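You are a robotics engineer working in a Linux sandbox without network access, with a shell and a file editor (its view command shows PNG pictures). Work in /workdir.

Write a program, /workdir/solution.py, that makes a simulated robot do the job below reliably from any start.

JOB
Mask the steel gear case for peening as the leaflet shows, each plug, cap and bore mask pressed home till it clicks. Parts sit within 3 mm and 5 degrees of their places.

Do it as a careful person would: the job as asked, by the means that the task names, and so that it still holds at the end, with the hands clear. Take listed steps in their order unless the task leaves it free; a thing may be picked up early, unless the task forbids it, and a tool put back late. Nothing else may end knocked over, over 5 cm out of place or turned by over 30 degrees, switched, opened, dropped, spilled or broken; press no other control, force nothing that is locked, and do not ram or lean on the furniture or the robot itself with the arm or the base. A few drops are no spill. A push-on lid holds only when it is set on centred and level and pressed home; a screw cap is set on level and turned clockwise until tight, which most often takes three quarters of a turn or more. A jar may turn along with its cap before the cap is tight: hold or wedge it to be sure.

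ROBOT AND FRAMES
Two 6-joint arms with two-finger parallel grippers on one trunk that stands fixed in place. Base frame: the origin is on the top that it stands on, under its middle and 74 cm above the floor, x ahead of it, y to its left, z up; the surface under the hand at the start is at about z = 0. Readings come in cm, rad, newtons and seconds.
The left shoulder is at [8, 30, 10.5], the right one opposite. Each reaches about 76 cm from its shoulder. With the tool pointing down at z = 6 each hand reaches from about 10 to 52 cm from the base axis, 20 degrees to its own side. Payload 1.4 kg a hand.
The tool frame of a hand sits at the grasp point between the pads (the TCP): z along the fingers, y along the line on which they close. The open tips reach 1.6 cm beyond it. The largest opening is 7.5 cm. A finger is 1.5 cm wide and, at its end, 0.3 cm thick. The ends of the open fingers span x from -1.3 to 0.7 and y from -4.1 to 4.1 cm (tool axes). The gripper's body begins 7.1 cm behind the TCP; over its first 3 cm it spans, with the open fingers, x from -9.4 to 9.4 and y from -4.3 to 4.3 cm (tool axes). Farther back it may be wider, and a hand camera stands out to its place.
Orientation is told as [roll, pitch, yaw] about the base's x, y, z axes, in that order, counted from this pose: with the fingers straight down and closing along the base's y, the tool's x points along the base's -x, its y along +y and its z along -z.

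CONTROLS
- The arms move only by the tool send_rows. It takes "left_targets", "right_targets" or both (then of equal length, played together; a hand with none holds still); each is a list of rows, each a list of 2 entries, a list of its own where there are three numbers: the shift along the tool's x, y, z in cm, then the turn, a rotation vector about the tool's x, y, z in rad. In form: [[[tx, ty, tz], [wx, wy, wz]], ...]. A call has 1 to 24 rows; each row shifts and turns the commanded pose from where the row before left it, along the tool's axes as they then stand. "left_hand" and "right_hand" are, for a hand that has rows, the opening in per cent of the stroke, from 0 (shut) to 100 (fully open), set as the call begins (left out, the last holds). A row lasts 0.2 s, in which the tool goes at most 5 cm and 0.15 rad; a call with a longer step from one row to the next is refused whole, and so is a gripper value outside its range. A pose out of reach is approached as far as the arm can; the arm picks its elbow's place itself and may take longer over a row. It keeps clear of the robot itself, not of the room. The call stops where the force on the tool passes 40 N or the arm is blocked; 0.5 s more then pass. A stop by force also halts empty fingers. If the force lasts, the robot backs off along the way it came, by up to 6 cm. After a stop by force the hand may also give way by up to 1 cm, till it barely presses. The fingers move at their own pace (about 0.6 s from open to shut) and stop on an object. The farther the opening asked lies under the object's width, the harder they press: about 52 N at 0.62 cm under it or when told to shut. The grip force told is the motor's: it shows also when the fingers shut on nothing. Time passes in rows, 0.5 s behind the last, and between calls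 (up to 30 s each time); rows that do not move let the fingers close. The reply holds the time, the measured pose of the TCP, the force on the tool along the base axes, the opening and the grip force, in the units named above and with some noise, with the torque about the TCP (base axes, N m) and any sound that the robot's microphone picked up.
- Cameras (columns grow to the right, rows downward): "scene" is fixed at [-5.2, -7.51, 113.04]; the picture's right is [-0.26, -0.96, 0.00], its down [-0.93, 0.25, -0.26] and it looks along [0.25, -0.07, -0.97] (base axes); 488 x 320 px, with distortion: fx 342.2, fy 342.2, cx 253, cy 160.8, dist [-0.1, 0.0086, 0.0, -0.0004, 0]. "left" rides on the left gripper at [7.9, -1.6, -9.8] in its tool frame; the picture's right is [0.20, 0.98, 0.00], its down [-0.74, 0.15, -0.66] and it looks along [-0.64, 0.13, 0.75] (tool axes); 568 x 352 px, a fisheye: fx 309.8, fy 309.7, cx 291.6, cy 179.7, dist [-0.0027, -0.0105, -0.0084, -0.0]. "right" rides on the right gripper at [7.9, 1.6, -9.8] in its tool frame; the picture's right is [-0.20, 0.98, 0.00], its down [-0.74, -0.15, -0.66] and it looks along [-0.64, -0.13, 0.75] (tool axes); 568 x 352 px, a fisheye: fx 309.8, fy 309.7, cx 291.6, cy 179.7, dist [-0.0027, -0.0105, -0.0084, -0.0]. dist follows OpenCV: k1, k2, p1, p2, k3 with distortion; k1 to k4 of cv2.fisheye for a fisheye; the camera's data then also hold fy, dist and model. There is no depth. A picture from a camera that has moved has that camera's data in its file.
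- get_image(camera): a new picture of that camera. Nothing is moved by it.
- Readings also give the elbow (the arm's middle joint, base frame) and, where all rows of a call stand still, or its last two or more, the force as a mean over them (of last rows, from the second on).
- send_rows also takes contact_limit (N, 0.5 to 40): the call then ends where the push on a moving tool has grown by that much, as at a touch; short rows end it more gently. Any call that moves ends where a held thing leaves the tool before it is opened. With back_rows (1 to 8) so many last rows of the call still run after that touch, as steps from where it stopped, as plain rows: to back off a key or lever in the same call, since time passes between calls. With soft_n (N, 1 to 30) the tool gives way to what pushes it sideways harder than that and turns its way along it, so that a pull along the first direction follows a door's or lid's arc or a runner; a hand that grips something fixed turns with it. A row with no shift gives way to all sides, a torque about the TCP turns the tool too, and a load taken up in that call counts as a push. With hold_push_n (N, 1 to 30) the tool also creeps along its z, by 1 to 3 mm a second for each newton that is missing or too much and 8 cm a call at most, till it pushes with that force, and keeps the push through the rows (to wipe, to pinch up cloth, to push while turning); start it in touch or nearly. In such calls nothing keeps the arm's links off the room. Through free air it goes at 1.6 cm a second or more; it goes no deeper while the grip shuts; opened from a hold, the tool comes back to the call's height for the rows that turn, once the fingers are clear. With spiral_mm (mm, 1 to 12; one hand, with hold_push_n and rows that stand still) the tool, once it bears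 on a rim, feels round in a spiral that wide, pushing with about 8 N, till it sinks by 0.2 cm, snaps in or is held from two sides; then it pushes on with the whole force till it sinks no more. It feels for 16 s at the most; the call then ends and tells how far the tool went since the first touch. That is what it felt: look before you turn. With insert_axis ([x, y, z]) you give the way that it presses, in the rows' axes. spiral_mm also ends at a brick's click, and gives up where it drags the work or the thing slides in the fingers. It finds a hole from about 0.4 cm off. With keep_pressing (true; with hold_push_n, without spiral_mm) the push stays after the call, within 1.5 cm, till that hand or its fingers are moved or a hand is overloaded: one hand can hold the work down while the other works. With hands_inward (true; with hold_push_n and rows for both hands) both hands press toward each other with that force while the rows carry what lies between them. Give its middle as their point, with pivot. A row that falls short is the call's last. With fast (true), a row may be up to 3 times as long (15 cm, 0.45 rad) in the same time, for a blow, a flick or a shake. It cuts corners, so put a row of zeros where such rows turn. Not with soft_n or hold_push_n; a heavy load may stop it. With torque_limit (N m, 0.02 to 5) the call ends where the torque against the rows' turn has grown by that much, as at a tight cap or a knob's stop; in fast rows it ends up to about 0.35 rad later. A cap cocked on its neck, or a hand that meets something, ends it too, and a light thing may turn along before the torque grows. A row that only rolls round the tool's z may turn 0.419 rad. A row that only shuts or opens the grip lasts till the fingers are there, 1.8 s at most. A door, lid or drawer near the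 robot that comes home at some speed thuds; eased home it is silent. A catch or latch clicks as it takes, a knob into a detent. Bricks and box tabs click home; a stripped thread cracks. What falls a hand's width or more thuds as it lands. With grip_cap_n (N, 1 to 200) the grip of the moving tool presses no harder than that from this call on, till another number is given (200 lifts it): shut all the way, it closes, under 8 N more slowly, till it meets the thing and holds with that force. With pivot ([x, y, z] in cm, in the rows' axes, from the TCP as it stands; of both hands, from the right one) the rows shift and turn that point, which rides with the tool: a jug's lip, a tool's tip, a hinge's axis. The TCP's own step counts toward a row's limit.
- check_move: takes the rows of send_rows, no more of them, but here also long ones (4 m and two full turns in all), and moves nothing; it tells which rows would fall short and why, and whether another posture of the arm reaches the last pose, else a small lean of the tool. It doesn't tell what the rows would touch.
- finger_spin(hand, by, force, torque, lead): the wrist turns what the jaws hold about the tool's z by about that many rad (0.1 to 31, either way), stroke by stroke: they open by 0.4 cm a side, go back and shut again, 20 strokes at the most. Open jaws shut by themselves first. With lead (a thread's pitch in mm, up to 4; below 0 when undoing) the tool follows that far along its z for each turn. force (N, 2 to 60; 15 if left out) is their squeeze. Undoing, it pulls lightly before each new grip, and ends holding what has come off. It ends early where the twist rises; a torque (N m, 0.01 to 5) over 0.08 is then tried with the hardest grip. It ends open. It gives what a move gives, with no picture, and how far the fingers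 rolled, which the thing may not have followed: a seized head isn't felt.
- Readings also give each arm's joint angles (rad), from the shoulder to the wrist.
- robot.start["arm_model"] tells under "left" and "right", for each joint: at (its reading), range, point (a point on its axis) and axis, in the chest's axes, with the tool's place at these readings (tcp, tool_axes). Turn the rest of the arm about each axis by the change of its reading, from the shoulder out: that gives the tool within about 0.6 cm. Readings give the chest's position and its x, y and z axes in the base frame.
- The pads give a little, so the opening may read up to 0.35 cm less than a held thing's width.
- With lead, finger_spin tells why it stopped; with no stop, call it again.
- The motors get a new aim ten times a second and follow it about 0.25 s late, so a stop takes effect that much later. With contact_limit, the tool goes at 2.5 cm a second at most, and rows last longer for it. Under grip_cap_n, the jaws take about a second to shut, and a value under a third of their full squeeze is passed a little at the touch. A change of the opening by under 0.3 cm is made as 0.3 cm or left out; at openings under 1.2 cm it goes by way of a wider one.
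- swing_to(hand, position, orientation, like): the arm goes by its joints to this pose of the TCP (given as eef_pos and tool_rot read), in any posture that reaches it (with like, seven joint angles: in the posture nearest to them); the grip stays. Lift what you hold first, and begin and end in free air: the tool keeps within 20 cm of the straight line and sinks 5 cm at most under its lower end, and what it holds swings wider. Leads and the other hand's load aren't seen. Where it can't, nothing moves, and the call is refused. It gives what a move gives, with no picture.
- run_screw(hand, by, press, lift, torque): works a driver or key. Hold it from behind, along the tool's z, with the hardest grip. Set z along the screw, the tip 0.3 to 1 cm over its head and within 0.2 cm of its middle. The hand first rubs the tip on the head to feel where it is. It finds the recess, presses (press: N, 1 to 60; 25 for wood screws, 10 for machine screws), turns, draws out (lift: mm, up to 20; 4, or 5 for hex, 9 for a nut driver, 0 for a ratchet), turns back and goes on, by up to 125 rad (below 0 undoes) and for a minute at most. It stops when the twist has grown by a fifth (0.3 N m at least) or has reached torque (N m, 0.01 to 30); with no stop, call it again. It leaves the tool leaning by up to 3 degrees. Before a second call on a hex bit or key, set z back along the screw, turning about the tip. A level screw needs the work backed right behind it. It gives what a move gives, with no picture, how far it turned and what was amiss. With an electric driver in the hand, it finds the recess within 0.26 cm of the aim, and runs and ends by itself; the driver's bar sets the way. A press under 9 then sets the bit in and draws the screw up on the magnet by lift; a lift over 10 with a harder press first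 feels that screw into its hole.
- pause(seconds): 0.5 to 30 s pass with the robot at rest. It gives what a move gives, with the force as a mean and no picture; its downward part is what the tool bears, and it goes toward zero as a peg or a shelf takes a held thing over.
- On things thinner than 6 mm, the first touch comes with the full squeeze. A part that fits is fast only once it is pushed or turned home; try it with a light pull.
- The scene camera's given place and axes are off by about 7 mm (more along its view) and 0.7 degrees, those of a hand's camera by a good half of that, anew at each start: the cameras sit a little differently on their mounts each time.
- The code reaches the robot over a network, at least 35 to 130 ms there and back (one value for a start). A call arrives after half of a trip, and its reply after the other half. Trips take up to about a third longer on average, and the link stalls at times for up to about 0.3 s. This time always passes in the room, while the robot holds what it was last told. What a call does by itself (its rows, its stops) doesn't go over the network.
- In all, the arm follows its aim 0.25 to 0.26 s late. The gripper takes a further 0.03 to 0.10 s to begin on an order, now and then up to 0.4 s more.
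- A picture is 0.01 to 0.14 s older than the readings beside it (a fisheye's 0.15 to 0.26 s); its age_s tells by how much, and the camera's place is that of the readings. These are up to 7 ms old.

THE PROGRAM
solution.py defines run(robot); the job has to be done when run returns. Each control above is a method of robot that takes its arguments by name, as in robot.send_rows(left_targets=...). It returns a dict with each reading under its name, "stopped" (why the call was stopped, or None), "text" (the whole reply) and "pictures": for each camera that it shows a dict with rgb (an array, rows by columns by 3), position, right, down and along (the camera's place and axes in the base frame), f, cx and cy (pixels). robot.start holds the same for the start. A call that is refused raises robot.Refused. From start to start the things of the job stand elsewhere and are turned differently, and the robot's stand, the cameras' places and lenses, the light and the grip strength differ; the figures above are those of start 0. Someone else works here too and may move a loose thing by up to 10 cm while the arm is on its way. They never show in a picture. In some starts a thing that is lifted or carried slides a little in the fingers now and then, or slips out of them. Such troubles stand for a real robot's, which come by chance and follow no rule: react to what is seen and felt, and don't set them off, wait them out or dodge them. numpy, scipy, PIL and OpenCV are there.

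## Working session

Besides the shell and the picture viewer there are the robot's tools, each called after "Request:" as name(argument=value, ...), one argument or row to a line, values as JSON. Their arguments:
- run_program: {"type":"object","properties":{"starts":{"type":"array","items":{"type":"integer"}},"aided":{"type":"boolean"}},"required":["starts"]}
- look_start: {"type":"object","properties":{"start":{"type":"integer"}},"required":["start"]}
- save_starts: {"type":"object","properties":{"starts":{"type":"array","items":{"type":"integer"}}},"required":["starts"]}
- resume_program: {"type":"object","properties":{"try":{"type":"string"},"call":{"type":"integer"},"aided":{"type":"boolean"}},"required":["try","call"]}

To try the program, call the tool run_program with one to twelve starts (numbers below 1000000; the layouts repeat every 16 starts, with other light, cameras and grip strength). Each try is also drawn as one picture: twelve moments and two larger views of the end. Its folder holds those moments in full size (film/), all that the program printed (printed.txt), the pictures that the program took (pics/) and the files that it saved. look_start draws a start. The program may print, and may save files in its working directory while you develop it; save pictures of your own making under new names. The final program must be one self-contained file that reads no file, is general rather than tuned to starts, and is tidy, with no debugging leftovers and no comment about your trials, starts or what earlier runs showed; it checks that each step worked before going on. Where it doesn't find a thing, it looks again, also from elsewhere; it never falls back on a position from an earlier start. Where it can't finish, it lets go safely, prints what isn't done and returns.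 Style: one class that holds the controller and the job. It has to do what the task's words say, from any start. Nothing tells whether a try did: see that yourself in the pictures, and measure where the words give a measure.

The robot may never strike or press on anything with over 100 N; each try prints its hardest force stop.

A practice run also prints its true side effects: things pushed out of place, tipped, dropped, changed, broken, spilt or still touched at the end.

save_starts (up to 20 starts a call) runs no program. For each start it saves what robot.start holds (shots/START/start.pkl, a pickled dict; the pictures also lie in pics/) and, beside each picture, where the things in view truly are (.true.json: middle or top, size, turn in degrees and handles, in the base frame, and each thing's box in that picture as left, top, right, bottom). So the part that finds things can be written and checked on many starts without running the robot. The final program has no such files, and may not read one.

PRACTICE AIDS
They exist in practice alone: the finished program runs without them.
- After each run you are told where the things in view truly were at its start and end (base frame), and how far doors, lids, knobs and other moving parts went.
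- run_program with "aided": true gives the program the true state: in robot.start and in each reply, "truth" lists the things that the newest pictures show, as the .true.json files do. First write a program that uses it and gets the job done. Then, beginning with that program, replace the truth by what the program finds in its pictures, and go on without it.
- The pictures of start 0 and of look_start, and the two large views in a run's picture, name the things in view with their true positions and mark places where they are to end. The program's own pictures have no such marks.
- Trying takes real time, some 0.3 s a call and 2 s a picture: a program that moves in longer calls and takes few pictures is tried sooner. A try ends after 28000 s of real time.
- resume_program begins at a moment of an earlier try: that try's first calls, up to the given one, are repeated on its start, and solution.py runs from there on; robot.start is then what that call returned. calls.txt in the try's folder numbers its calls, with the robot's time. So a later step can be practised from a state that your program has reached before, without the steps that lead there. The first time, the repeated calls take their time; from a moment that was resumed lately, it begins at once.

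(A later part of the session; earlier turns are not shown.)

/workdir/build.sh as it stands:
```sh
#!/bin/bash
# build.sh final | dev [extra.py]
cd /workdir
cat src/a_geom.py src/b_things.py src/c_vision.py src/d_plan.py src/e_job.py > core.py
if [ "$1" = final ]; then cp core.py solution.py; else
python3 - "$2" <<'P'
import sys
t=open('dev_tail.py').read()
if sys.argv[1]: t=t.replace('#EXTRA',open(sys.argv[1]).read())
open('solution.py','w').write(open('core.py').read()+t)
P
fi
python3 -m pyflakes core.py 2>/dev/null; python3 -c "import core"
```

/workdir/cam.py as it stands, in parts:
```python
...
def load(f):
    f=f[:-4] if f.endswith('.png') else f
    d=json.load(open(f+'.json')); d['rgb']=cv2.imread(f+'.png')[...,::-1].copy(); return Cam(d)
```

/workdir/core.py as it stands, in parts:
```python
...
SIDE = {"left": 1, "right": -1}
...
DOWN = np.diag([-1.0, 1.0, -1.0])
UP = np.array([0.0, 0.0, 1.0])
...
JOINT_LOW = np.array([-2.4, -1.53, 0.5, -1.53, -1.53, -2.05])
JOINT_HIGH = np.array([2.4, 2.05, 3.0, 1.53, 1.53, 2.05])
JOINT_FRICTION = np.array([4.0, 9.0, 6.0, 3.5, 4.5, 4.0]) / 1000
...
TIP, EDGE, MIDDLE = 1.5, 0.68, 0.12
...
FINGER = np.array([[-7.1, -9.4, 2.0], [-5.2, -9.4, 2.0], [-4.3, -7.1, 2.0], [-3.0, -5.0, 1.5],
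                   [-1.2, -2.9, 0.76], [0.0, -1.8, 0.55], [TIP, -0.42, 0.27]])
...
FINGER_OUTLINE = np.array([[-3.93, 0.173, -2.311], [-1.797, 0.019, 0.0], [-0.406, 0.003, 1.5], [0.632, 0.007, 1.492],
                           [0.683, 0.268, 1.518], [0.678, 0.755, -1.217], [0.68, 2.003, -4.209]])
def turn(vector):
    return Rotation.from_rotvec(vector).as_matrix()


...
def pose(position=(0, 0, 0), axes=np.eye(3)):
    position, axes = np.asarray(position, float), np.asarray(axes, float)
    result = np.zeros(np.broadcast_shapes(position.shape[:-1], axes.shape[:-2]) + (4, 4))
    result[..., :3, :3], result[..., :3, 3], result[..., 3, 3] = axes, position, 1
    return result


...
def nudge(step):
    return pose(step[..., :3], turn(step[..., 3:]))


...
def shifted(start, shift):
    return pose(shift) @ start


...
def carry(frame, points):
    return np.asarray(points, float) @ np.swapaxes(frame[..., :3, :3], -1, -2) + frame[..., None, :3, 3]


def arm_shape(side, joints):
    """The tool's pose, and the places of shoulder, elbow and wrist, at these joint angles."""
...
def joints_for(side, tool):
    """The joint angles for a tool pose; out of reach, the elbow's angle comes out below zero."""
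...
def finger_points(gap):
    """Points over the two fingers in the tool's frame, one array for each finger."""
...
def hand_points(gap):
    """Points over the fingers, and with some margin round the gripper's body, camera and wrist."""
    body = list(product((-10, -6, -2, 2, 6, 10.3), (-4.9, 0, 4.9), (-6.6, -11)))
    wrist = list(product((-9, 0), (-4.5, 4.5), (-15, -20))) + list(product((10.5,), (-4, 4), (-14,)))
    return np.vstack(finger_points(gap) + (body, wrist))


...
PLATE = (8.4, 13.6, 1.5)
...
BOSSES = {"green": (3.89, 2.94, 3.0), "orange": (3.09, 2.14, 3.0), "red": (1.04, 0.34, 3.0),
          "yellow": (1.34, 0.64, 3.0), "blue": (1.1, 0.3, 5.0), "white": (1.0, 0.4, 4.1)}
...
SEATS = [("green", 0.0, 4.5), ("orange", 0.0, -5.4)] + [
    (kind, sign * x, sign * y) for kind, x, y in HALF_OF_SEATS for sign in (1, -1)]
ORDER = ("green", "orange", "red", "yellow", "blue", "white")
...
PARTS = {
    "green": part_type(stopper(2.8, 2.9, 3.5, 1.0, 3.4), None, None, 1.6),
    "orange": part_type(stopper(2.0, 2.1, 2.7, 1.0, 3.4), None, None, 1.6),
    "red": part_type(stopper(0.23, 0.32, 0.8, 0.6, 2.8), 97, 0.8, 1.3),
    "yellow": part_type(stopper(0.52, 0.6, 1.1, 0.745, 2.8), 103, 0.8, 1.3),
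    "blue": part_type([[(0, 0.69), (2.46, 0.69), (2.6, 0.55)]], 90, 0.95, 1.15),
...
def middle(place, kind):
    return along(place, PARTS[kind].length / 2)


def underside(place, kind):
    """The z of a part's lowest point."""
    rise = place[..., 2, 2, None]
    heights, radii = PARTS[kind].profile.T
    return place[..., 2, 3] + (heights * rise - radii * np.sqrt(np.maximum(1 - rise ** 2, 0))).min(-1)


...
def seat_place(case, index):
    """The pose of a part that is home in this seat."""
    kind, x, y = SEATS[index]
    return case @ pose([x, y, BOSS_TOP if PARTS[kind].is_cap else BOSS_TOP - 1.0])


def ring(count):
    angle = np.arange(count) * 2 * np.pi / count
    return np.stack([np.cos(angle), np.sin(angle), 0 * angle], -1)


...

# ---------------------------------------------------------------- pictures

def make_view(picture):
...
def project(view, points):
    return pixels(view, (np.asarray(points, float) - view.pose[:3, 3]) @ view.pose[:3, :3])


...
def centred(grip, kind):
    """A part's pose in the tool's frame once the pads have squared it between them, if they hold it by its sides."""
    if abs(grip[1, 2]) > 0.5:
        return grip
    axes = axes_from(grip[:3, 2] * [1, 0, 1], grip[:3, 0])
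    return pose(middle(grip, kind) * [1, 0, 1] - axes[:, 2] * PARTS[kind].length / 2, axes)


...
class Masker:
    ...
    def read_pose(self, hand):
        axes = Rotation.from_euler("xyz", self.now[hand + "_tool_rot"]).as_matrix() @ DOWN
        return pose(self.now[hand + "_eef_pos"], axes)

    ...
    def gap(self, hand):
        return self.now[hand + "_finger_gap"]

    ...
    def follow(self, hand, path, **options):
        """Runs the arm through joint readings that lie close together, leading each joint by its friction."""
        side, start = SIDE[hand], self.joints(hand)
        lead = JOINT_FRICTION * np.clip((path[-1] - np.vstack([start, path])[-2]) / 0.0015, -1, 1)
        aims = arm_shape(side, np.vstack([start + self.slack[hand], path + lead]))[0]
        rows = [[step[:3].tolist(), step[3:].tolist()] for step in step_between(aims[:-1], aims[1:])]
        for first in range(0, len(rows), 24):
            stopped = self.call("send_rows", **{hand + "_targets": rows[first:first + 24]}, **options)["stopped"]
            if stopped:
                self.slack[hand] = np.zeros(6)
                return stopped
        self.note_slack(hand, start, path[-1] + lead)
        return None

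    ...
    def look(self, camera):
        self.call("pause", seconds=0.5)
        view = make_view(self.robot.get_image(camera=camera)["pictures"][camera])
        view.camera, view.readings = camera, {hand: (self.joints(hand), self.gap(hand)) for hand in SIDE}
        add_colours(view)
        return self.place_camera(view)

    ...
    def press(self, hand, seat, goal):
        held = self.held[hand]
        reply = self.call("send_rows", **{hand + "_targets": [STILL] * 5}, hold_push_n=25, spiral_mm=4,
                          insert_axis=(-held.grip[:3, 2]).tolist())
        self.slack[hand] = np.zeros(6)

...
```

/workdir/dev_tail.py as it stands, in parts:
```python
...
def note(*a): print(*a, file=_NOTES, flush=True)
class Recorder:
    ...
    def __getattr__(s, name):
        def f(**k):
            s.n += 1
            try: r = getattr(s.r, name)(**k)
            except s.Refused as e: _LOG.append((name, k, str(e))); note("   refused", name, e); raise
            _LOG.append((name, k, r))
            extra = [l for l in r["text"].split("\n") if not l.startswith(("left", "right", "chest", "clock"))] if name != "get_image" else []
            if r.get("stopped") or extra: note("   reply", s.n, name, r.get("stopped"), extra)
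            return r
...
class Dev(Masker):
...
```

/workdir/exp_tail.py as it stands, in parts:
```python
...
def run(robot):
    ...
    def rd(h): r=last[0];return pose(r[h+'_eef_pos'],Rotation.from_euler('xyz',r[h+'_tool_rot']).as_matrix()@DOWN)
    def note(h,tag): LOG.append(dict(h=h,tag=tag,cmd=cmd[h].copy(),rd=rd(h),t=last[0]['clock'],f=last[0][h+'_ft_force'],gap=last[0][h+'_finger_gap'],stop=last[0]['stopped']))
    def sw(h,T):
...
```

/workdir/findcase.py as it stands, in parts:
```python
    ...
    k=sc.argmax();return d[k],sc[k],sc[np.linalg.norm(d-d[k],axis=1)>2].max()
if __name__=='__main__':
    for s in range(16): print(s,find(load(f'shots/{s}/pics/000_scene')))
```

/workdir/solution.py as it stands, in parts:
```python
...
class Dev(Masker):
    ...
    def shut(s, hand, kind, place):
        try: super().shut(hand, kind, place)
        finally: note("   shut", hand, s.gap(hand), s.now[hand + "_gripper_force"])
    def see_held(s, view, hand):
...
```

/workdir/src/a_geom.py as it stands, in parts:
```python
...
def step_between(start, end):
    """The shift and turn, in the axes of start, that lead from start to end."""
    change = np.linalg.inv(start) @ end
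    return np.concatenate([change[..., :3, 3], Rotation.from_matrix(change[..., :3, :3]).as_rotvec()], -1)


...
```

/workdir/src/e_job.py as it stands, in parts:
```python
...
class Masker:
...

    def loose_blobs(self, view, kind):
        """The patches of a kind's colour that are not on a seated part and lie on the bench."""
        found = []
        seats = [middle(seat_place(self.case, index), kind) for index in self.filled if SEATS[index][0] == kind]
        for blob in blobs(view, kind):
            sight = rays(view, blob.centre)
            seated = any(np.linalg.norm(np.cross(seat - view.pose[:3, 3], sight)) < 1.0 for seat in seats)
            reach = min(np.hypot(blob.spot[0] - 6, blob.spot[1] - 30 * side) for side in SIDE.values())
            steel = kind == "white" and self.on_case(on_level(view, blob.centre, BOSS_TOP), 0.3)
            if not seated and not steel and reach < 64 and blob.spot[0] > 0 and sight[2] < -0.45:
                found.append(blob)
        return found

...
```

```bash
cd /workdir; cat > mock.py <<'E'
"""Offline stand-in for the robot: ideal kinematics + joint offsets, crude renderer. For logic checks only."""
import sys,os,pickle,json,glob,time,copy
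from core import *
KIND=dict(red='red',yellow='yellow',blue='blue',white='white',large='green',small='orange')
COL=dict(red=(190,45,30),yellow=(200,155,25),blue=(35,75,160),white=(225,220,210),green=(50,130,65),orange=(225,100,25))
CASEY=[-25.6,-15.6,-25.6,-26,-15,-25,-26,-27,-25,-27.6,3.6,14,-21,-16.4,-26.8,-22]
class Refused(Exception): pass
class Mock:
    Refused=Refused
    def __init__(s,n,slip=0):
        s.rng=rng=np.random.default_rng(n);k=n%16;s.slip=slip
        s.st=st=pickle.load(open(f'/workdir/shots/{k}/start.pkl','rb'))
        s.case=pose([27.5 if k==6 else 32.5,CASEY[k],0]);s.t=0;s.calls=0;s.pics=0
        s.racks=[pose([31.5,CASEY[k]+d,0],turn(UP*rng.normal(0,.1))) for d in(25.5,-25.5)]
        s.leaf=pose([rng.uniform(49,53),CASEY[k]+rng.uniform(-8,8),0],turn(UP*rng.uniform(-.15,.15)))
        T={}
        for f in glob.glob(f'/workdir/shots/{k}/pics/*.true.json'):
            d=json.load(open(f));d=d['things'] if isinstance(d,dict) else d
            for t in d:
                if t['name'].split()[0] in KIND: T[tuple(t['centre'])]=KIND[t['name'].split()[0]]
        if n>=32: T={}
        s.parts=[]
        for kind in ORDER:
            P=[np.array(c) for c,kk in T.items() if kk==kind]
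            while len(P)<sum(x[0]==kind for x in SEATS):
                c=np.array([rng.uniform(8,50),rng.uniform(-72,42),0]);r=min(np.hypot(c[0]-6,c[1]-30*i) for i in(1,-1));R=PARTS[kind].radius
                if 10<r<57 and np.hypot(*c[:2])>12 and s.floor(c,R+1.2)==0 and all(np.linalg.norm(c[:2]-np.array(o)[:2])>4+R for o in list(T)+P+[p['P'][:3,3] for p in s.parts]) : P.append(c)
            for c in P:
                while carry(np.linalg.inv(s.leaf),[c])[0,0]>-2.5 and abs(carry(np.linalg.inv(s.leaf),[c])[0,1])<23: s.leaf=shifted(s.leaf,[1,0,0])
                tilt=PARTS[kind].lying or 0
                if kind=='white' and rng.random()<.5: tilt=0
                s.parts.append(dict(kind=kind,P=s.rest(kind,c,turn(UP*rng.uniform(0,7))@turn([0,tilt,0])),hands={},seat=None))
        s.q={};s.g={h:7.5 for h in SIDE};s.err={h:np.r_[rng.normal(0,.022,6),np.zeros(4)] for h in SIDE};s.mt={};s.me={}
        for h in SIDE:
            T=pose(st[h+'_eef_pos'],Rotation.from_euler('xyz',st[h+'_tool_rot']).as_matrix()@DOWN);s.q[h]=joints_for(SIDE[h],T)
            s.mt[h]=np.linalg.inv(T)@make_view(st['pictures'][h]).told;s.me[h]=nudge(np.r_[rng.normal(0,.3,3),rng.normal(0,.005,3)])
        s.start=s.reply();s.start['pictures']={c:s.picture(c) for c in('left','right','scene')}
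    def floor(s,c,m=0):
        if (np.abs(carry(np.linalg.inv(s.case),[c])[0,:2])<np.array(PLATE[:2])+m).all(): return 1.5
        if any((np.abs(carry(np.linalg.inv(r),[c])[0,:2])<6.5+m).all() for r in s.racks): return 1.6
        return 0
    def rest(s,kind,c,R):
        P=pose(axes=R);return shifted(P,(np.array(c)-middle(P,kind))*[1,1,0]+UP*(s.floor(c)-underside(P,kind)))
    def tool(s,h): return arm_shape(SIDE[h],s.q[h]+s.err[h][:6])[0]
    def reply(s,stopped=None,text=''):
        r=dict(stopped=stopped,text=text,clock=s.t)
        for h in SIDE:
            T=arm_shape(SIDE[h],s.q[h])[0];r[h+'_eef_pos']=T[:3,3].round(2).tolist();r[h+'_tool_rot']=Rotation.from_matrix(T[:3,:3]@DOWN).as_euler('xyz').round(3).tolist()
            r[h+'_finger_gap']=s.g[h];r[h+'_gripper_force']=0;r[h+'_ft_force']=r[h+'_mean force']=[0,0,0]
        return r
    def drop(s,p,far=0):
        k=p['kind'];z=p['P'][:3,2];t=0 if (z[2]>.9 and PARTS[k].is_cap) or PARTS[k].lying is None else PARTS[k].lying
        p['hands']={};p['P']=s.rest(k,middle(p['P'],k)+s.rng.normal(0,.1+far,3),turn(UP*(np.arctan2(z[1],z[0])+s.rng.normal(0,.05+far)))@turn([0,t,0]))
    def setq(s,h,q):
        s.q[h]=q;T=s.tool(h)
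        for p in s.parts:
            if h in p['hands'] and p['seat'] is None: p['P']=T@p['hands'][h]
        pts=carry(T,np.vstack(finger_points(s.g[h])))
        L=carry(np.linalg.inv(s.leaf),carry(T,hand_points(s.g[h])))
        if pts[:,2].min()<-.25 or ((L[:,0]*1.37>L[:,2]+1)&(abs(L[:,1])<21)).any(): print('COLLISION',h,s.calls,T[:3,3].round(1),pts[:,2].min().round(2))
    def swing_to(s,hand,position,orientation):
        q=joints_for(SIDE[hand],pose(position,Rotation.from_euler('xyz',orientation).as_matrix()@DOWN));s.calls+=1
        if (q<JOINT_LOW-.01).any() or (q>JOINT_HIGH+.01).any(): raise Refused('reach')
        for x in np.linspace(s.q[hand],q,8): s.setq(hand,x)
        s.t+=1.5
        for p in s.parts:
            if hand in p['hands'] and s.rng.random()<s.slip: s.drop(p,1.5);s.g[hand]=0
        return s.reply()
    def pause(s,seconds): s.t+=seconds;s.calls+=1;return s.reply()
    def send_rows(s,**k):
        h='left' if 'left_targets' in k else 'right';s.calls+=1;text=''
        assert 1<=len(k[h+'_targets'])<=24
        if h+'_hand' in k:
            assert 0<=k[h+'_hand']<=100
            g=k[h+'_hand']*.075;T=s.tool(h)
            for p in s.parts:
                if h in p['hands'] and g>s.g[h]:
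                    del p['hands'][h]
                    if not p['hands'] and p['seat'] is None: s.drop(p)
                elif g<s.g[h]:
                    G=np.linalg.inv(T)@p['P'];pr=PARTS[p['kind']].profile
                    pts=carry(G,np.vstack([ring(24)*np.interp(z,pr[:,0]+1e-6*np.arange(len(pr)),pr[:,1])+UP*z for z in np.arange(0,pr[-1,0]+.01,.1)]))
                    m=(pts[:,2]<TIP)&(pts[:,2]>-3)&(pts[:,0]<EDGE)&(pts[:,0]>np.interp(pts[:,2],FINGER[:,0],FINGER[:,1]))&(abs(pts[:,1])<s.g[h]/2+.2)
                    if m.any() and np.ptp(pts[m,1])>g:
                        g=np.ptp(pts[m,1]);p['hands'][h]=G if p['seat'] is not None else centred(G,p['kind'])
            s.g[h]=g
        T=arm_shape(SIDE[h],s.q[h])[0]
        for a,b in k[h+'_targets']:
            if np.linalg.norm(a)>5 or np.linalg.norm(b)>.15: raise Refused(f'long row {a} {b}')
            T=T@nudge(np.r_[a,b]);s.t+=.2
        q=joints_for(SIDE[h],T);d=q-s.q[h]
        s.aim=getattr(s,'aim',{});e=s.aim.get(h,np.zeros(6));tgt=q+e
        qn=np.clip(np.clip(s.q[h],tgt-JOINT_FRICTION,tgt+JOINT_FRICTION),JOINT_LOW,JOINT_HIGH);s.aim[h]=np.clip(tgt-qn,-.02,.02);s.setq(h,qn);s.t+=.6
        if 'hold_push_n' in k:
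            for p in s.parts:
                if h in p['hands']:
                    i=min(range(18),key=lambda i:np.linalg.norm((seat_place(s.case,i)-p['P'])[:2,3]));S=seat_place(s.case,i);d=(S-p['P'])[:3,3]
                    if np.linalg.norm(d[:2])<.45 and SEATS[i][0]==p['kind'] and p['P'][2,2]>.99:
                        s.setq(h,joints_for(SIDE[h],shifted(s.tool(h),d))-s.err[h][:6]);p['seat']=i;text='sound: a click'
                    else: print('MISS',d,p['P'][:3,2])
            s.t+=3
        return s.reply(None,text)
    def get_image(s,camera): s.calls+=1;s.pics+=1;return dict(pictures={camera:s.picture(camera)},text='',stopped=None)
    def picture(s,c):
        pic=dict(s.st['pictures'][c]);v=make_view(pic)
        if c in SIDE:
            told=arm_shape(SIDE[c],s.q[c])[0]@s.mt[c];v.pose=s.tool(c)@s.mt[c]@s.me[c]
            pic.update(position=told[:3,3],right=told[:3,0],down=told[:3,1],along=told[:3,2])
        else: v.pose=v.told
        H,W=v.rgb.shape[:2];im=np.zeros((2*H,2*W,3),np.uint8);im[:]=(190,150,107)
        def poly(P,col,hull=True):
            if not hull: P=np.vstack([np.linspace(a,b,12) for a,b in zip(P,np.roll(P,-1,0))])
            if ((P-v.pose[:3,3])@v.pose[:3,2]).max()<1: return
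            u=np.round((project(v,P)*2+.5)*8).astype(np.int32);cv2.fillPoly(im,[cv2.convexHull(u) if hull else u],tuple(int(x) for x in col),shift=3)
        def cyl(c,r,z0,z1,col,top):
            poly(np.vstack([ring(40)*r+c*[1,1,0]+UP*z for z in(z0,z1)]),col);poly(ring(40)*r+c*[1,1,0]+UP*z1,top)
        def slab(T,a,b,z,col,top):
            q=np.array([[a,b,0],[a,-b,0],[-a,-b,0],[-a,b,0]])
            for i in range(4): poly(carry(T,np.array([q[i],q[i-1],q[i-1]+UP*z,q[i]+UP*z])),col,False)
            poly(carry(T,q+UP*z),top,False)
        poly(carry(s.leaf,[[0,21,0],[0,-21,0],[19.3,-21,26.5],[19.3,21,26.5]]),(215,208,195),False)
        for r in s.racks: slab(r,6.5,6.5,1.6,(40,40,40),(62,64,66))
        slab(s.case,8.4,13.6,1.5,(70,70,70),(120,120,120))
        L=[]
        for i,(k,x,y) in enumerate(SEATS):
            cc=carry(s.case,[[x,y,0]])[0];o,n,t=BOSSES[k]
            def f(cc=cc,o=o,n=n,t=t):
                cyl(cc,o,1.5,3,(80,80,80),(190,190,190))
                if t>3: cyl(cc,n,3,t,(90,90,90),(200,200,200))
                else: poly(ring(40)*n+cc+UP*3,(50,50,50))
            L.append((np.linalg.norm(cc+UP*2-v.pose[:3,3])+100,f))
        for p in s.parts:
            def f(p=p):
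                pt=PARTS[p['kind']];col=np.array(COL[p['kind']])
                for pc in pt.shape[(p['seat'] is not None and not pt.is_cap):]: poly(carry(p['P'],np.vstack([ring(40)*r+UP*z for z,r in pc])),col)
                if pt.is_cap and (v.pose[:3,3]-p['P'][:3,3])@p['P'][:3,2]<0: poly(carry(p['P'],ring(30)*.4),col*.3)
            L.append((np.linalg.norm(middle(p['P'],p['kind'])-v.pose[:3,3])-1.5*bool(p['hands']),f))
        if c in SIDE:
            for sg in(1,-1):
                P=carry(s.tool(c),(np.vstack([FINGER_OUTLINE,[[.7,2,-7],[-7,0.1,-7]]])+[0,s.g[c]/2,0])*[1,sg,1]);L.append((13.2,lambda P=P:poly(P,(48,44,42),False)))
        for _,f in sorted(L,key=lambda a:-a[0]): f()
        im=cv2.GaussianBlur(cv2.resize(im,(W,H),interpolation=cv2.INTER_AREA),(0,0),.6)
        pic['rgb']=np.clip(im+s.rng.normal(0,2,im.shape),0,255).astype(np.uint8);return pic
if __name__=='__main__':
    n=int(sys.argv[1]);os.makedirs(f'/workdir/tmp/m{n}',exist_ok=True);src=open('/workdir/solution.py').read();os.chdir(f'/workdir/tmp/m{n}')
    m=Mock(n,float(sys.argv[2]) if len(sys.argv)>2 else 0);G={};exec(compile(src,'/workdir/solution.py','exec'),G);t=time.time();G['run'](m)
    print(n,'seated',sum(p['seat'] is not None for p in m.parts),'t',round(m.t),'calls',m.calls,'pics',m.pics,'real',round(time.time()-t))
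E
export OMP_NUM_THREADS=1; timeout 500 python3 mock.py 0 2>&1 | tail -30; head -60 tmp/m0/notes.txt | cut -c1-260
```

```text
Traceback (most recent call last):
  File "/workdir/solution.py", line 1610, in run
    try: m.run()
         ~~~~~^^
  File "/workdir/solution.py", line 1536, in run
    self.work()
    ~~~~~~~~~^^
  File "/workdir/solution.py", line 1527, in work
    self.advance(kind)
    ~~~~~~~~~~~~^^^^^^
  File "/workdir/solution.py", line 1600, in f
    try: return base(s, *a, **k)
                ~~~~^^^^^^^^^^^^
  File "/workdir/solution.py", line 1496, in advance
    plan = self.pick(part)
  File "/workdir/solution.py", line 1600, in f
    try: return base(s, *a, **k)
                ~~~~^^^^^^^^^^^^
  File "/workdir/solution.py", line 1353, in pick
    self.parts.remove(part)
    ~~~~~~~~~~~~~~~~~^^^^^^
ValueError: The truth value of an array with more than one element is ambiguous. Use a.any() or a.all()

0 seated 2 t 115 calls 126 pics 27 real 8
[0 t=0 real=0] calibrate
   reply 1 swing_to None ['']
   reply 2 swing_to None ['']
   reply 3 pause None ['']
   reply 5 swing_to None ['']
   reply 6 pause None ['']
   case 7 right share 0.96 hits 649 off [ 0.79 -0.45  1.51 -1.36 -1.83  1.8 ]
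   case 7 right share 0.78 hits 536 off [   0.79   -0.45    1.51    2.82   -2.14 -177.24]
   reply 8 swing_to None ['']
   reply 9 pause None ['']
   case 10 right share 0.92 hits 552 off [-0.05 -0.13  0.29 -0.72 -0.86 -0.41]
   reply 11 swing_to None ['']
   reply 12 swing_to None ['']
   reply 13 pause None ['']
   case 14 right share 0.96 hits 542 off [-0.08 -0.04 -0.1  -0.09  0.32  0.05]
   reply 15 swing_to None ['']
   reply 16 pause None ['']
   case 17 right share 0.91 hits 721 off [-0.01 -0.04 -0.   -0.08 -0.03 -0.03]
   reply 18 swing_to None ['']
   reply 19 pause None ['']
   case 20 right share 0.95 hits 542 off [0.01 0.02 0.02 0.07 0.05 0.04]
   reply 21 swing_to None ['']
   reply 22 swing_to None ['']
   reply 23 pause None ['']
   case 24 left share 0.93 hits 757 off [ 0.51 -0.41  0.82 -0.85 -1.27 -0.47]
   reply 25 swing_to None ['']
   reply 26 pause None ['']
   case 27 left share 0.92 hits 754 off [-0.18 -0.05 -0.03 -0.05  0.16 -0.18]
   reply 28 swing_to None ['']
   reply 29 pause None ['']
   case 30 left share 0.94 hits 814 off [-0.14 -0.09 -0.02 -0.21  0.41 -0.16]
   reply 31 swing_to None ['']
   reply 32 pause None ['']
   case 33 left share 0.93 hits 760 off [-0.03  0.    0.01 -0.02  0.03 -0.01]
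   reply 34 swing_to None ['']
   reply 35 pause None ['']
   case 36 left share 0.92 hits 609 off [ 0.03 -0.    0.01  0.03 -0.06  0.06]
[36 t=26 real=5] sweep
   reply 37 swing_to None ['']
   reply 38 pause None ['']
   reply 40 swing_to None ['']
   reply 41 pause None ['']
   reply 43 swing_to None ['']
   reply 44 pause None ['']
   reply 46 swing_to None ['']
   reply 47 pause None ['']
   reply 49 swing_to None ['']
   reply 50 swing_to None ['']
   reply 51 pause None ['']
   reply 53 swing_to None ['']
   reply 54 pause None ['']
   reply 56 swing_to None ['']
   reply 57 pause None ['']
   reply 59 swing_to None ['']
   reply 60 swing_to None ['']
   reply 61 swing_to None ['']
   reply 62 pause None ['']
errors left [-0.29  0.04  0.59  0.26  0.47 -0.77 -0.09  0.01  0.04 -0.11] [ 0.23  0.1  -0.11] [0.42 0.55 0.47]
errors right [-0.18  0.94  1.86 -1.64  1.87  1.63  0.05  0.1  -0.11 -0.1 ] [ 0.41  0.12 -0.37] [ 0.03  0.13 -0.29]
case [ 32.48 -25.62   0.  ] [('blue', [26.0, -60.0], 0.97), ('blue', [39.0, -1.0], 0.97), ('blue', [39.0, 15.0], 0.97), ('blue', [18.0, -29.0], 0.98), ('green', [20.0, 15.0], 1.0), ('orange', [19.0, -70.0], 0.97), ('red', [35.0, -70.0], 0.97), ('red', [29.0, -
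```

```bash
cd /workdir; python3 - <<'E'
s=open('src/e_job.py').read()
s=s.replace("self.parts.remove(part)","self.forget(part)")
s=s.replace('''    def loose_blobs(''','''    def forget(self, part):
        self.parts = [other for other in self.parts if other is not part]

    def loose_blobs(''',1)
open('src/e_job.py','w').write(s)
s=open('dev_tail.py').read()
s=s.replace('if not l.startswith(("left"','if l and not l.startswith(("left"')
open('dev_tail.py','w').write(s)
E
./build.sh dev; export OMP_NUM_THREADS=1; (timeout 500 python3 mock.py 0 2>&1 | tail -30) & (timeout 500 python3 mock.py 10 2>&1 | tail -30); wait; sed -n 14,75p tmp/m0/notes.txt | cut -c1-200
```

```text
COLLISION right 540 [47.9 -9.1  7.7] 5.64
COLLISION right 543 [48.7 -6.4  3.8] 2.08
COLLISION right 544 [48.8 -6.2  2.2] 0.49
COLLISION right 545 [48.7 -6.2  1.8] 0.11
COLLISION right 546 [48.7 -6.2  1.8] 0.16
Trying again: no way to take a blue cap.
Trying again: no way to take a blue cap.
Trying again: no way to take a blue cap.
Trying again: no way to take a blue cap.
Trying again: no way to take a blue cap.
Trying again: no way to take a blue cap.
Trying again: no way to take a blue cap.
Trying again: no way to take a blue cap.
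Trying again: no way to take a blue cap.
Trying again: no way to take a blue cap.
Trying again: no way to take a blue cap.
Trying again: no way to take a blue cap.
Trying again: no way to take a blue cap.
Trying again: no way to take a blue cap.
Trying again: no way to take a blue cap.
Trying again: no way to take a blue cap.
Trying again: no way to take a blue cap.
Trying again: no way to take a blue cap.
Trying again: no way to take a blue cap.
Trying again: no way to take a blue cap.
Trying again: no way to take a blue cap.
Trying again: no way to take a blue cap.
Trying again: no way to take a blue cap.
Not fitted: blue cap, blue cap, blue cap, white cap, white cap.
0 seated 13 t 706 calls 691 pics 92 real 22
Trying again: no free way for the right hand.
Trying again: no free way for the right hand.
Trying again: no way to take a blue cap.
Trying again: no way to take a blue cap.
Trying again: no way to take a blue cap.
Trying again: no way to take a blue cap.
Trying again: no way to take a blue cap.
Trying again: no way to take a blue cap.
Trying again: no way to take a blue cap.
Trying again: no way to take a blue cap.
Trying again: no way to take a blue cap.
Trying again: no way to take a blue cap.
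Trying again: no way to take a blue cap.
Trying again: no way to take a blue cap.
Trying again: no way to take a blue cap.
Trying again: no way to take a blue cap.
Trying again: no way to take a blue cap.
Trying again: no way to take a blue cap.
Trying again: no way to take a blue cap.
Trying again: no way to take a blue cap.
Trying again: no way to take a blue cap.
Not fitted: blue cap, white cap, white cap.
10 seated 15 t 726 calls 713 pics 99 real 23
errors left [-0.29  0.04  0.59  0.26  0.47 -0.77 -0.09  0.01  0.04 -0.11] [ 0.23  0.1  -0.11] [0.42 0.55 0.47]
errors right [-0.18  0.94  1.86 -1.64  1.87  1.63  0.05  0.1  -0.11 -0.1 ] [ 0.41  0.12 -0.37] [ 0.03  0.13 -0.29]
case [ 32.48 -25.62   0.  ] [('blue', [26.0, -60.0], 0.97), ('blue', [39.0, -1.0], 0.97), ('blue', [39.0, 15.0], 0.97), ('blue', [18.0, -29.0], 0.98), ('green', [20.0, 15.0], 1.0), ('orange', [19.0, -
[63 t=47 real=7] advance green
[63 t=47 real=7] examine ('green', array([20.3 , 15.15,  1.2 ]))
   track 68 green share 1.00 hits 110 moved [-0.   -0.02 -0.02] turn 0 mid [20.19 15.16  1.68] tilt 0
[68 t=52 real=7] pick ('green', array([20.19, 15.16,  1.68]))
   plan right fit 3.3 z [ 0.17  0.1  -0.98] score 1.15
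   track 76 green share 1.00 hits 106 moved [ 0.04  0.03 -0.02] turn 0 mid [20.23 15.19  1.66] tilt 0
   plan right fit 3.3 z [ 0.17  0.1  -0.98] score 1.30
   settle 0 [ 0.03  0.03 -0.  ]
   shut right 1.9907883686436172 0
[80 t=65 real=7] fit right
   case 84 right share 0.93 hits 503 off [ 0.01 -0.01 -0.   -0.05 -0.04 -0.  ]
   track 84 green share 0.97 hits 96 moved [-0.03 -0.01  0.02] turn 0 mid [ 32.46 -21.13   5.93] tilt 0
   held foot [0.67 0.   3.22] axis [-0.19  0.   -0.98]
   settle 2 [-0.    0.02  0.  ]
[86 t=70 real=7] press right 0
   reply 87 send_rows None ['sound: a click']
[89 t=77 real=7] advance orange
[89 t=77 real=7] examine ('orange', array([ 19.36, -69.59,   1.2 ]))
   track 94 orange share 1.00 hits 110 moved [ 0.01 -0.01 -0.04] turn 1 mid [ 19.38 -69.79   1.66] tilt 1
[94 t=82 real=7] pick ('orange', array([ 19.38, -69.79,   1.66]))
   plan right fit 3.3 z [ 0.  0. -1.] score 1.25
   track 99 orange share 1.00 hits 106 moved [-0.01 -0.01  0.04] turn 1 mid [ 19.37 -69.8    1.69] tilt 0
   plan right fit 3.3 z [ 0.  0. -1.] score 1.40
   settle 1 [0.01 0.01 0.02]
   shut right 1.986467306789201 0
[104 t=91 real=8] fit right
   case 108 right share 0.95 hits 511 off [ 0.   -0.01 -0.   -0.04  0.01 -0.  ]
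   track 108 orange share 1.00 hits 95 moved [ 0.    0.   -0.01] turn 1 mid [ 32.47 -31.03   5.89] tilt 1
   held foot [0.12 0.01 3.3 ] axis [ 0. -0. -1.]
   settle 2 [-0.01 -0.02 -0.05]
[110 t=96 real=8] press right 1
   reply 111 send_rows None ['sound: a click']
[113 t=103 real=8] advance red
[113 t=103 real=8] examine ('red', array([  7.09, -47.28,   0.8 ]))
   track 117 red share 1.00 hits 64 moved [ 0.01  0.01 -0.06] turn 4 mid [  6.68 -47.21   0.71] tilt 97
   track 117 red share 0.72 hits 42 moved [-0.09  0.01 -0.08] turn 8 mid [  6.73 -47.15   1.23] tilt 123
   track 117 red share 0.47 hits 24 moved [ 0.01 -0.01 -0.06] turn 8 mid [  6.73 -47.17   1.04] tilt 56
   track 117 red share 0.20 hits 8 moved [ 0.1   0.12 -0.02] turn 1 mid [  7.05 -47.01   1.38] tilt 179
[117 t=106 real=8] pick ('red', array([  6.68, -47.21,   0.71]))
   plan right move 2.5 z [ 0.  0. -1.] score 0.25
   track 123 red share 1.00 hits 72 moved [-0.02  0.02 -0.  ] turn 0 mid [  6.66 -47.19   0.71] tilt 97
   plan right move 2.5 z [ 0.  0. -1.] score 0.40
   settle 0 [ 0.02 -0.02 -0.01]
   shut right 0.6404629114087208 0
[127 t=116 real=8] put_down right
[135 t=126 real=8] advance red
[135 t=126 real=8] pick ('red', array([14.  , 14.  ,  0.77]))
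   plan left pass 2.5 z [ 0.  0. -1.] score 1.25
   track 142 red share 1.00 hits 72 moved [ 0.04  0.07 -0.03] turn 0 mid [14.04 14.07  0.73] tilt 97
   plan left pass 2.5 z [ 0.  0. -1.] score 1.40
   settle 0 [ 0.    0.01 -0.  ]
   shut left 0.6411621335567116 0
[146 t=138 real=8] pass_on left
   track 149 red share 1.00 hits 78 moved [0.05 0.05 0.18] turn 1 mid [29.33  4.79  7.65] tilt 44
   held foot [-0.03 -0.01  0.54] axis [ 0.99 -0.01  0.1 ]
   track 154 red share 1.00 hits 52 moved [-0.17 -0.11 -0.04] turn 1 mid [29.16  4.67  7.61] tilt 45
   settle 2 [-0.01  0.05 -0.02]
   shut right 1.207687178799172 0
[160 t=150 real=9] fit right
```

```bash
cd /workdir; cat > x1.py <<'E'
_press = Dev.press
def press(s, hand, seat, goal):
    note("   before", step_between(goal, s.tool(hand))[:3], s.now[hand + "_ft_force"])
    _press(s, hand, seat, goal)
    note("   after", step_between(goal, s.tool(hand)), s.now[hand + "_ft_force"], s.gap(hand), s.now["clock"])
    s.look(hand)
Dev.press = press
_adv = Dev.advance
def advance(s, kind):
    if len(s.filled) >= 4 or s.now["clock"] > 330: raise KeyboardInterrupt
    _adv(s, kind)
Dev.advance = advance
E
./build.sh dev x1.py
```

```text
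(no output)
```

Request:
run_program(
  starts=[0,10],
)

```text
start 0: the program ran to its end; ended at 263 s after 218 calls; force stops 0; side effects: none; picture: runs/009_start0/film.png
truly, at the start (base frame, cm): large bore mask middle [20.2, 15.2, 1.7], turned 52.0 degrees; small bore mask middle [19.4, -69.8, 1.7], turned 122.0 degrees; red masking plug middle [29.0, 7.9, 0.7], turned -28.0 degrees; red masking plug middle [16.4, -19.9, 0.7], turned -170.0 degrees; red masking plug middle [14.8, -11.4, 0.7], turned 108.0 degrees; red masking plug middle [34.7, -70.1, 0.7], turned -59.0 degrees; red masking plug middle [29.1, -68.5, 0.7], turned 136.0 degrees; red masking plug middle [6.7, -47.2, 0.7], turned -110.0 degrees; yellow masking plug middle [42.0, 9.7, 1.0], turned 150.0 degrees; yellow masking plug middle [48.5, -5.5, 1.0], turned -69.0 degrees; yellow masking plug middle [49.6, -62.6, 1.0], turned 26.0 degrees; yellow masking plug middle [46.0, -55.3, 1.0], turned -66.0 degrees; blue masking cap middle [37.5, -1.1, 2.3], turned 14.0 degrees; blue masking cap middle [39.4, 15.1, 0.7], turned 53.0 degrees; blue masking cap middle [25.7, -60.0, 0.7], turned -14.0 degrees; blue masking cap middle [17.9, -29.1, 0.7], turned 133.0 degrees
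truly, at the end (base frame, cm): large bore mask middle [32.5, -21.5, 3.8], turned 51.0 degrees; small bore mask middle [32.5, -31.4, 4.3], turned 119.0 degrees; red masking plug middle [29.0, 7.9, 0.7], turned -28.0 degrees; red masking plug middle [16.4, -19.9, 0.7], turned -170.0 degrees; red masking plug middle [14.8, -11.4, 0.7], turned 108.0 degrees; red masking plug middle [14.5, 8.2, 0.7], turned -142.0 degrees; red masking plug middle [22.5, 14.1, 0.7], turned -126.0 degrees; red masking plug middle [13.1, 14.0, 0.7], turned -31.0 degrees; yellow masking plug middle [42.0, 9.7, 1.0], turned 150.0 degrees; yellow masking plug middle [48.5, -5.5, 1.0], turned -69.0 degrees; yellow masking plug middle [49.6, -62.6, 1.0], turned 26.0 degrees; yellow masking plug middle [46.0, -55.3, 1.0], turned -66.0 degrees; blue masking cap middle [37.5, -1.1, 2.3], turned 14.0 degrees; blue masking cap middle [39.4, 15.1, 0.7], turned 53.0 degrees; blue masking cap middle [25.7, -60.0, 0.7], turned -14.0 degrees; blue masking cap middle [17.9, -29.1, 0.7], turned 133.0 degrees
Trying again: no way to take a red plug.
Trying again: no way to take a red plug.
Trying again: no way to take a red plug.
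Trying again: no way to take a red plug.
Trying again: no way to take a red plug.
Trying again: no way to take a red plug.
Trying again: no way to take a red plug.
Trying again: no way to take a red plug.
Trying again: no way to take a red plug.
Trying again: no way to take a red plug.
Trying again: no way to take a red plug.
Trying again: no way to take a red plug.
Trying again: no way to take a red plug.
Trying again: no way to take a red plug.
Trying again: no way to take a red plug.
Trying again: no way to take a red plug.
Trying again: no way to take a red plug.
Trying again: no way to take a red plug.
Trying again: no red plug where one seemed to be.
Trying again: no way to take a red plug.
Trying again: no way to take a red plug.
Trying again: no way to take a red plug.
Trying again: no way to take a red plug.
Trying again: no way to take a red plug.
Trying again: no way to take a red plug.
Trying again: no way to take a red plug.
Trying again: no way to take a red plug.
Trying again: no way to take a red plug.
Trying again: no way to take a red plug.
Not fitted: red plug, red plug, red plug, red plug, red plug, red plug, yellow plug, yellow plug, yellow plug, yellow plug, blue cap, blue cap, blue cap, blue cap, white cap, white cap.

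start 10: the program ran to its end; ended at 192 s after 155 calls; force stops 0; side effects: none; picture: runs/009_start10/film.png
truly, at the start (base frame, cm): large bore mask middle [35.0, 49.8, 1.7], turned 68.0 degrees; small bore mask middle [7.7, -9.5, 1.7], turned -92.0 degrees; red masking plug middle [41.6, 23.9, 0.7], turned 118.0 degrees; red masking plug middle [18.8, 19.7, 0.7], turned 176.0 degrees; red masking plug middle [50.1, 29.3, 0.7], turned -133.0 degrees; red masking plug middle [43.8, -17.0, 0.7], turned -76.0 degrees; red masking plug middle [39.0, -30.6, 0.7], turned -154.0 degrees; red masking plug middle [19.4, 10.0, 0.7], turned 159.0 degrees; yellow masking plug middle [31.4, 40.4, 1.0], turned -138.0 degrees; yellow masking plug middle [13.3, 8.3, 1.0], turned -149.0 degrees; yellow masking plug middle [14.2, -23.4, 1.0], turned -79.0 degrees; yellow masking plug middle [43.7, -27.1, 1.0], turned 130.0 degrees; blue masking cap middle [42.7, 32.5, 0.7], turned -171.0 degrees; blue masking cap middle [22.8, 31.2, 0.7], turned -50.0 degrees; blue masking cap middle [30.2, -34.1, 0.7], turned 31.0 degrees; blue masking cap middle [34.3, -35.8, 0.7], turned -165.0 degrees
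truly, at the end (base frame, cm): small bore mask middle [32.5, -1.4, 3.9], turned -32.0 degrees; red masking plug middle [41.6, 23.9, 0.7], turned 118.0 degrees; red masking plug middle [18.8, 19.7, 0.7], turned 176.0 degrees; red masking plug middle [50.1, 29.3, 0.7], turned -133.0 degrees; red masking plug middle [43.8, -17.0, 0.7], turned -76.0 degrees; red masking plug middle [39.0, -30.6, 0.7], turned -154.0 degrees; red masking plug middle [19.4, 10.0, 0.7], turned 159.0 degrees; yellow masking plug middle [31.4, 40.4, 1.0], turned -138.0 degrees; yellow masking plug middle [13.3, 8.3, 1.0], turned -149.0 degrees; yellow masking plug middle [14.2, -23.4, 1.0], turned -79.0 degrees; yellow masking plug middle [43.7, -27.1, 1.0], turned 130.0 degrees; blue masking cap middle [42.7, 32.5, 0.7], turned -171.0 degrees; blue masking cap middle [22.8, 31.2, 0.7], turned -50.0 degrees; blue masking cap middle [30.2, -34.1, 0.7], turned 31.0 degrees; blue masking cap middle [34.3, -35.8, 0.7], turned -165.0 degrees; white masking cap middle [37.8, 26.8, 2.5], turned -180.0 degrees
Trying again: no small bore mask where one seemed to be.
Trying again: no free way for the left hand.
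Trying again: no way to take a red plug.
Trying again: no way to take a red plug.
Trying again: no way to take a red plug.
Trying again: no way to take a red plug.
Trying again: no way to take a red plug.
Trying again: no way to take a red plug.
Trying again: no way to take a red plug.
Trying again: no way to take a red plug.
Trying again: no way to take a red plug.
Trying again: no way to take a red plug.
Trying again: no way to take a red plug.
Trying again: no way to take a red plug.
Trying again: no way to take a red plug.
Trying again: no way to take a red plug.
Trying again: no way to take a red plug.
Trying again: no way to take a red plug.
Trying again: no way to take a red plug.
Trying again: no way to take a red plug.
Trying again: no way to take a red plug.
Trying again: no way to take a red plug.
Trying again: no way to take a red plug.
Trying again: no way to take a red plug.
Trying again: no way to take a red plug.
Trying again: no way to take a red plug.
Trying again: no way to take a red plug.
Trying again: no way to take a red plug.
Trying again: no way to take a red plug.
Trying again: no way to take a red plug.
Trying again: no way to take a red plug.
Trying again: no way to take a red plug.
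Trying again: no way to take a red plug.
Trying again: no way to take a red plug.
Not fitted: red plug, red plug, red plug, red plug, red plug, red plug, yellow plug, yellow plug, yellow plug, yellow plug, blue cap, blue cap, blue cap, blue cap, white cap, white cap.
```

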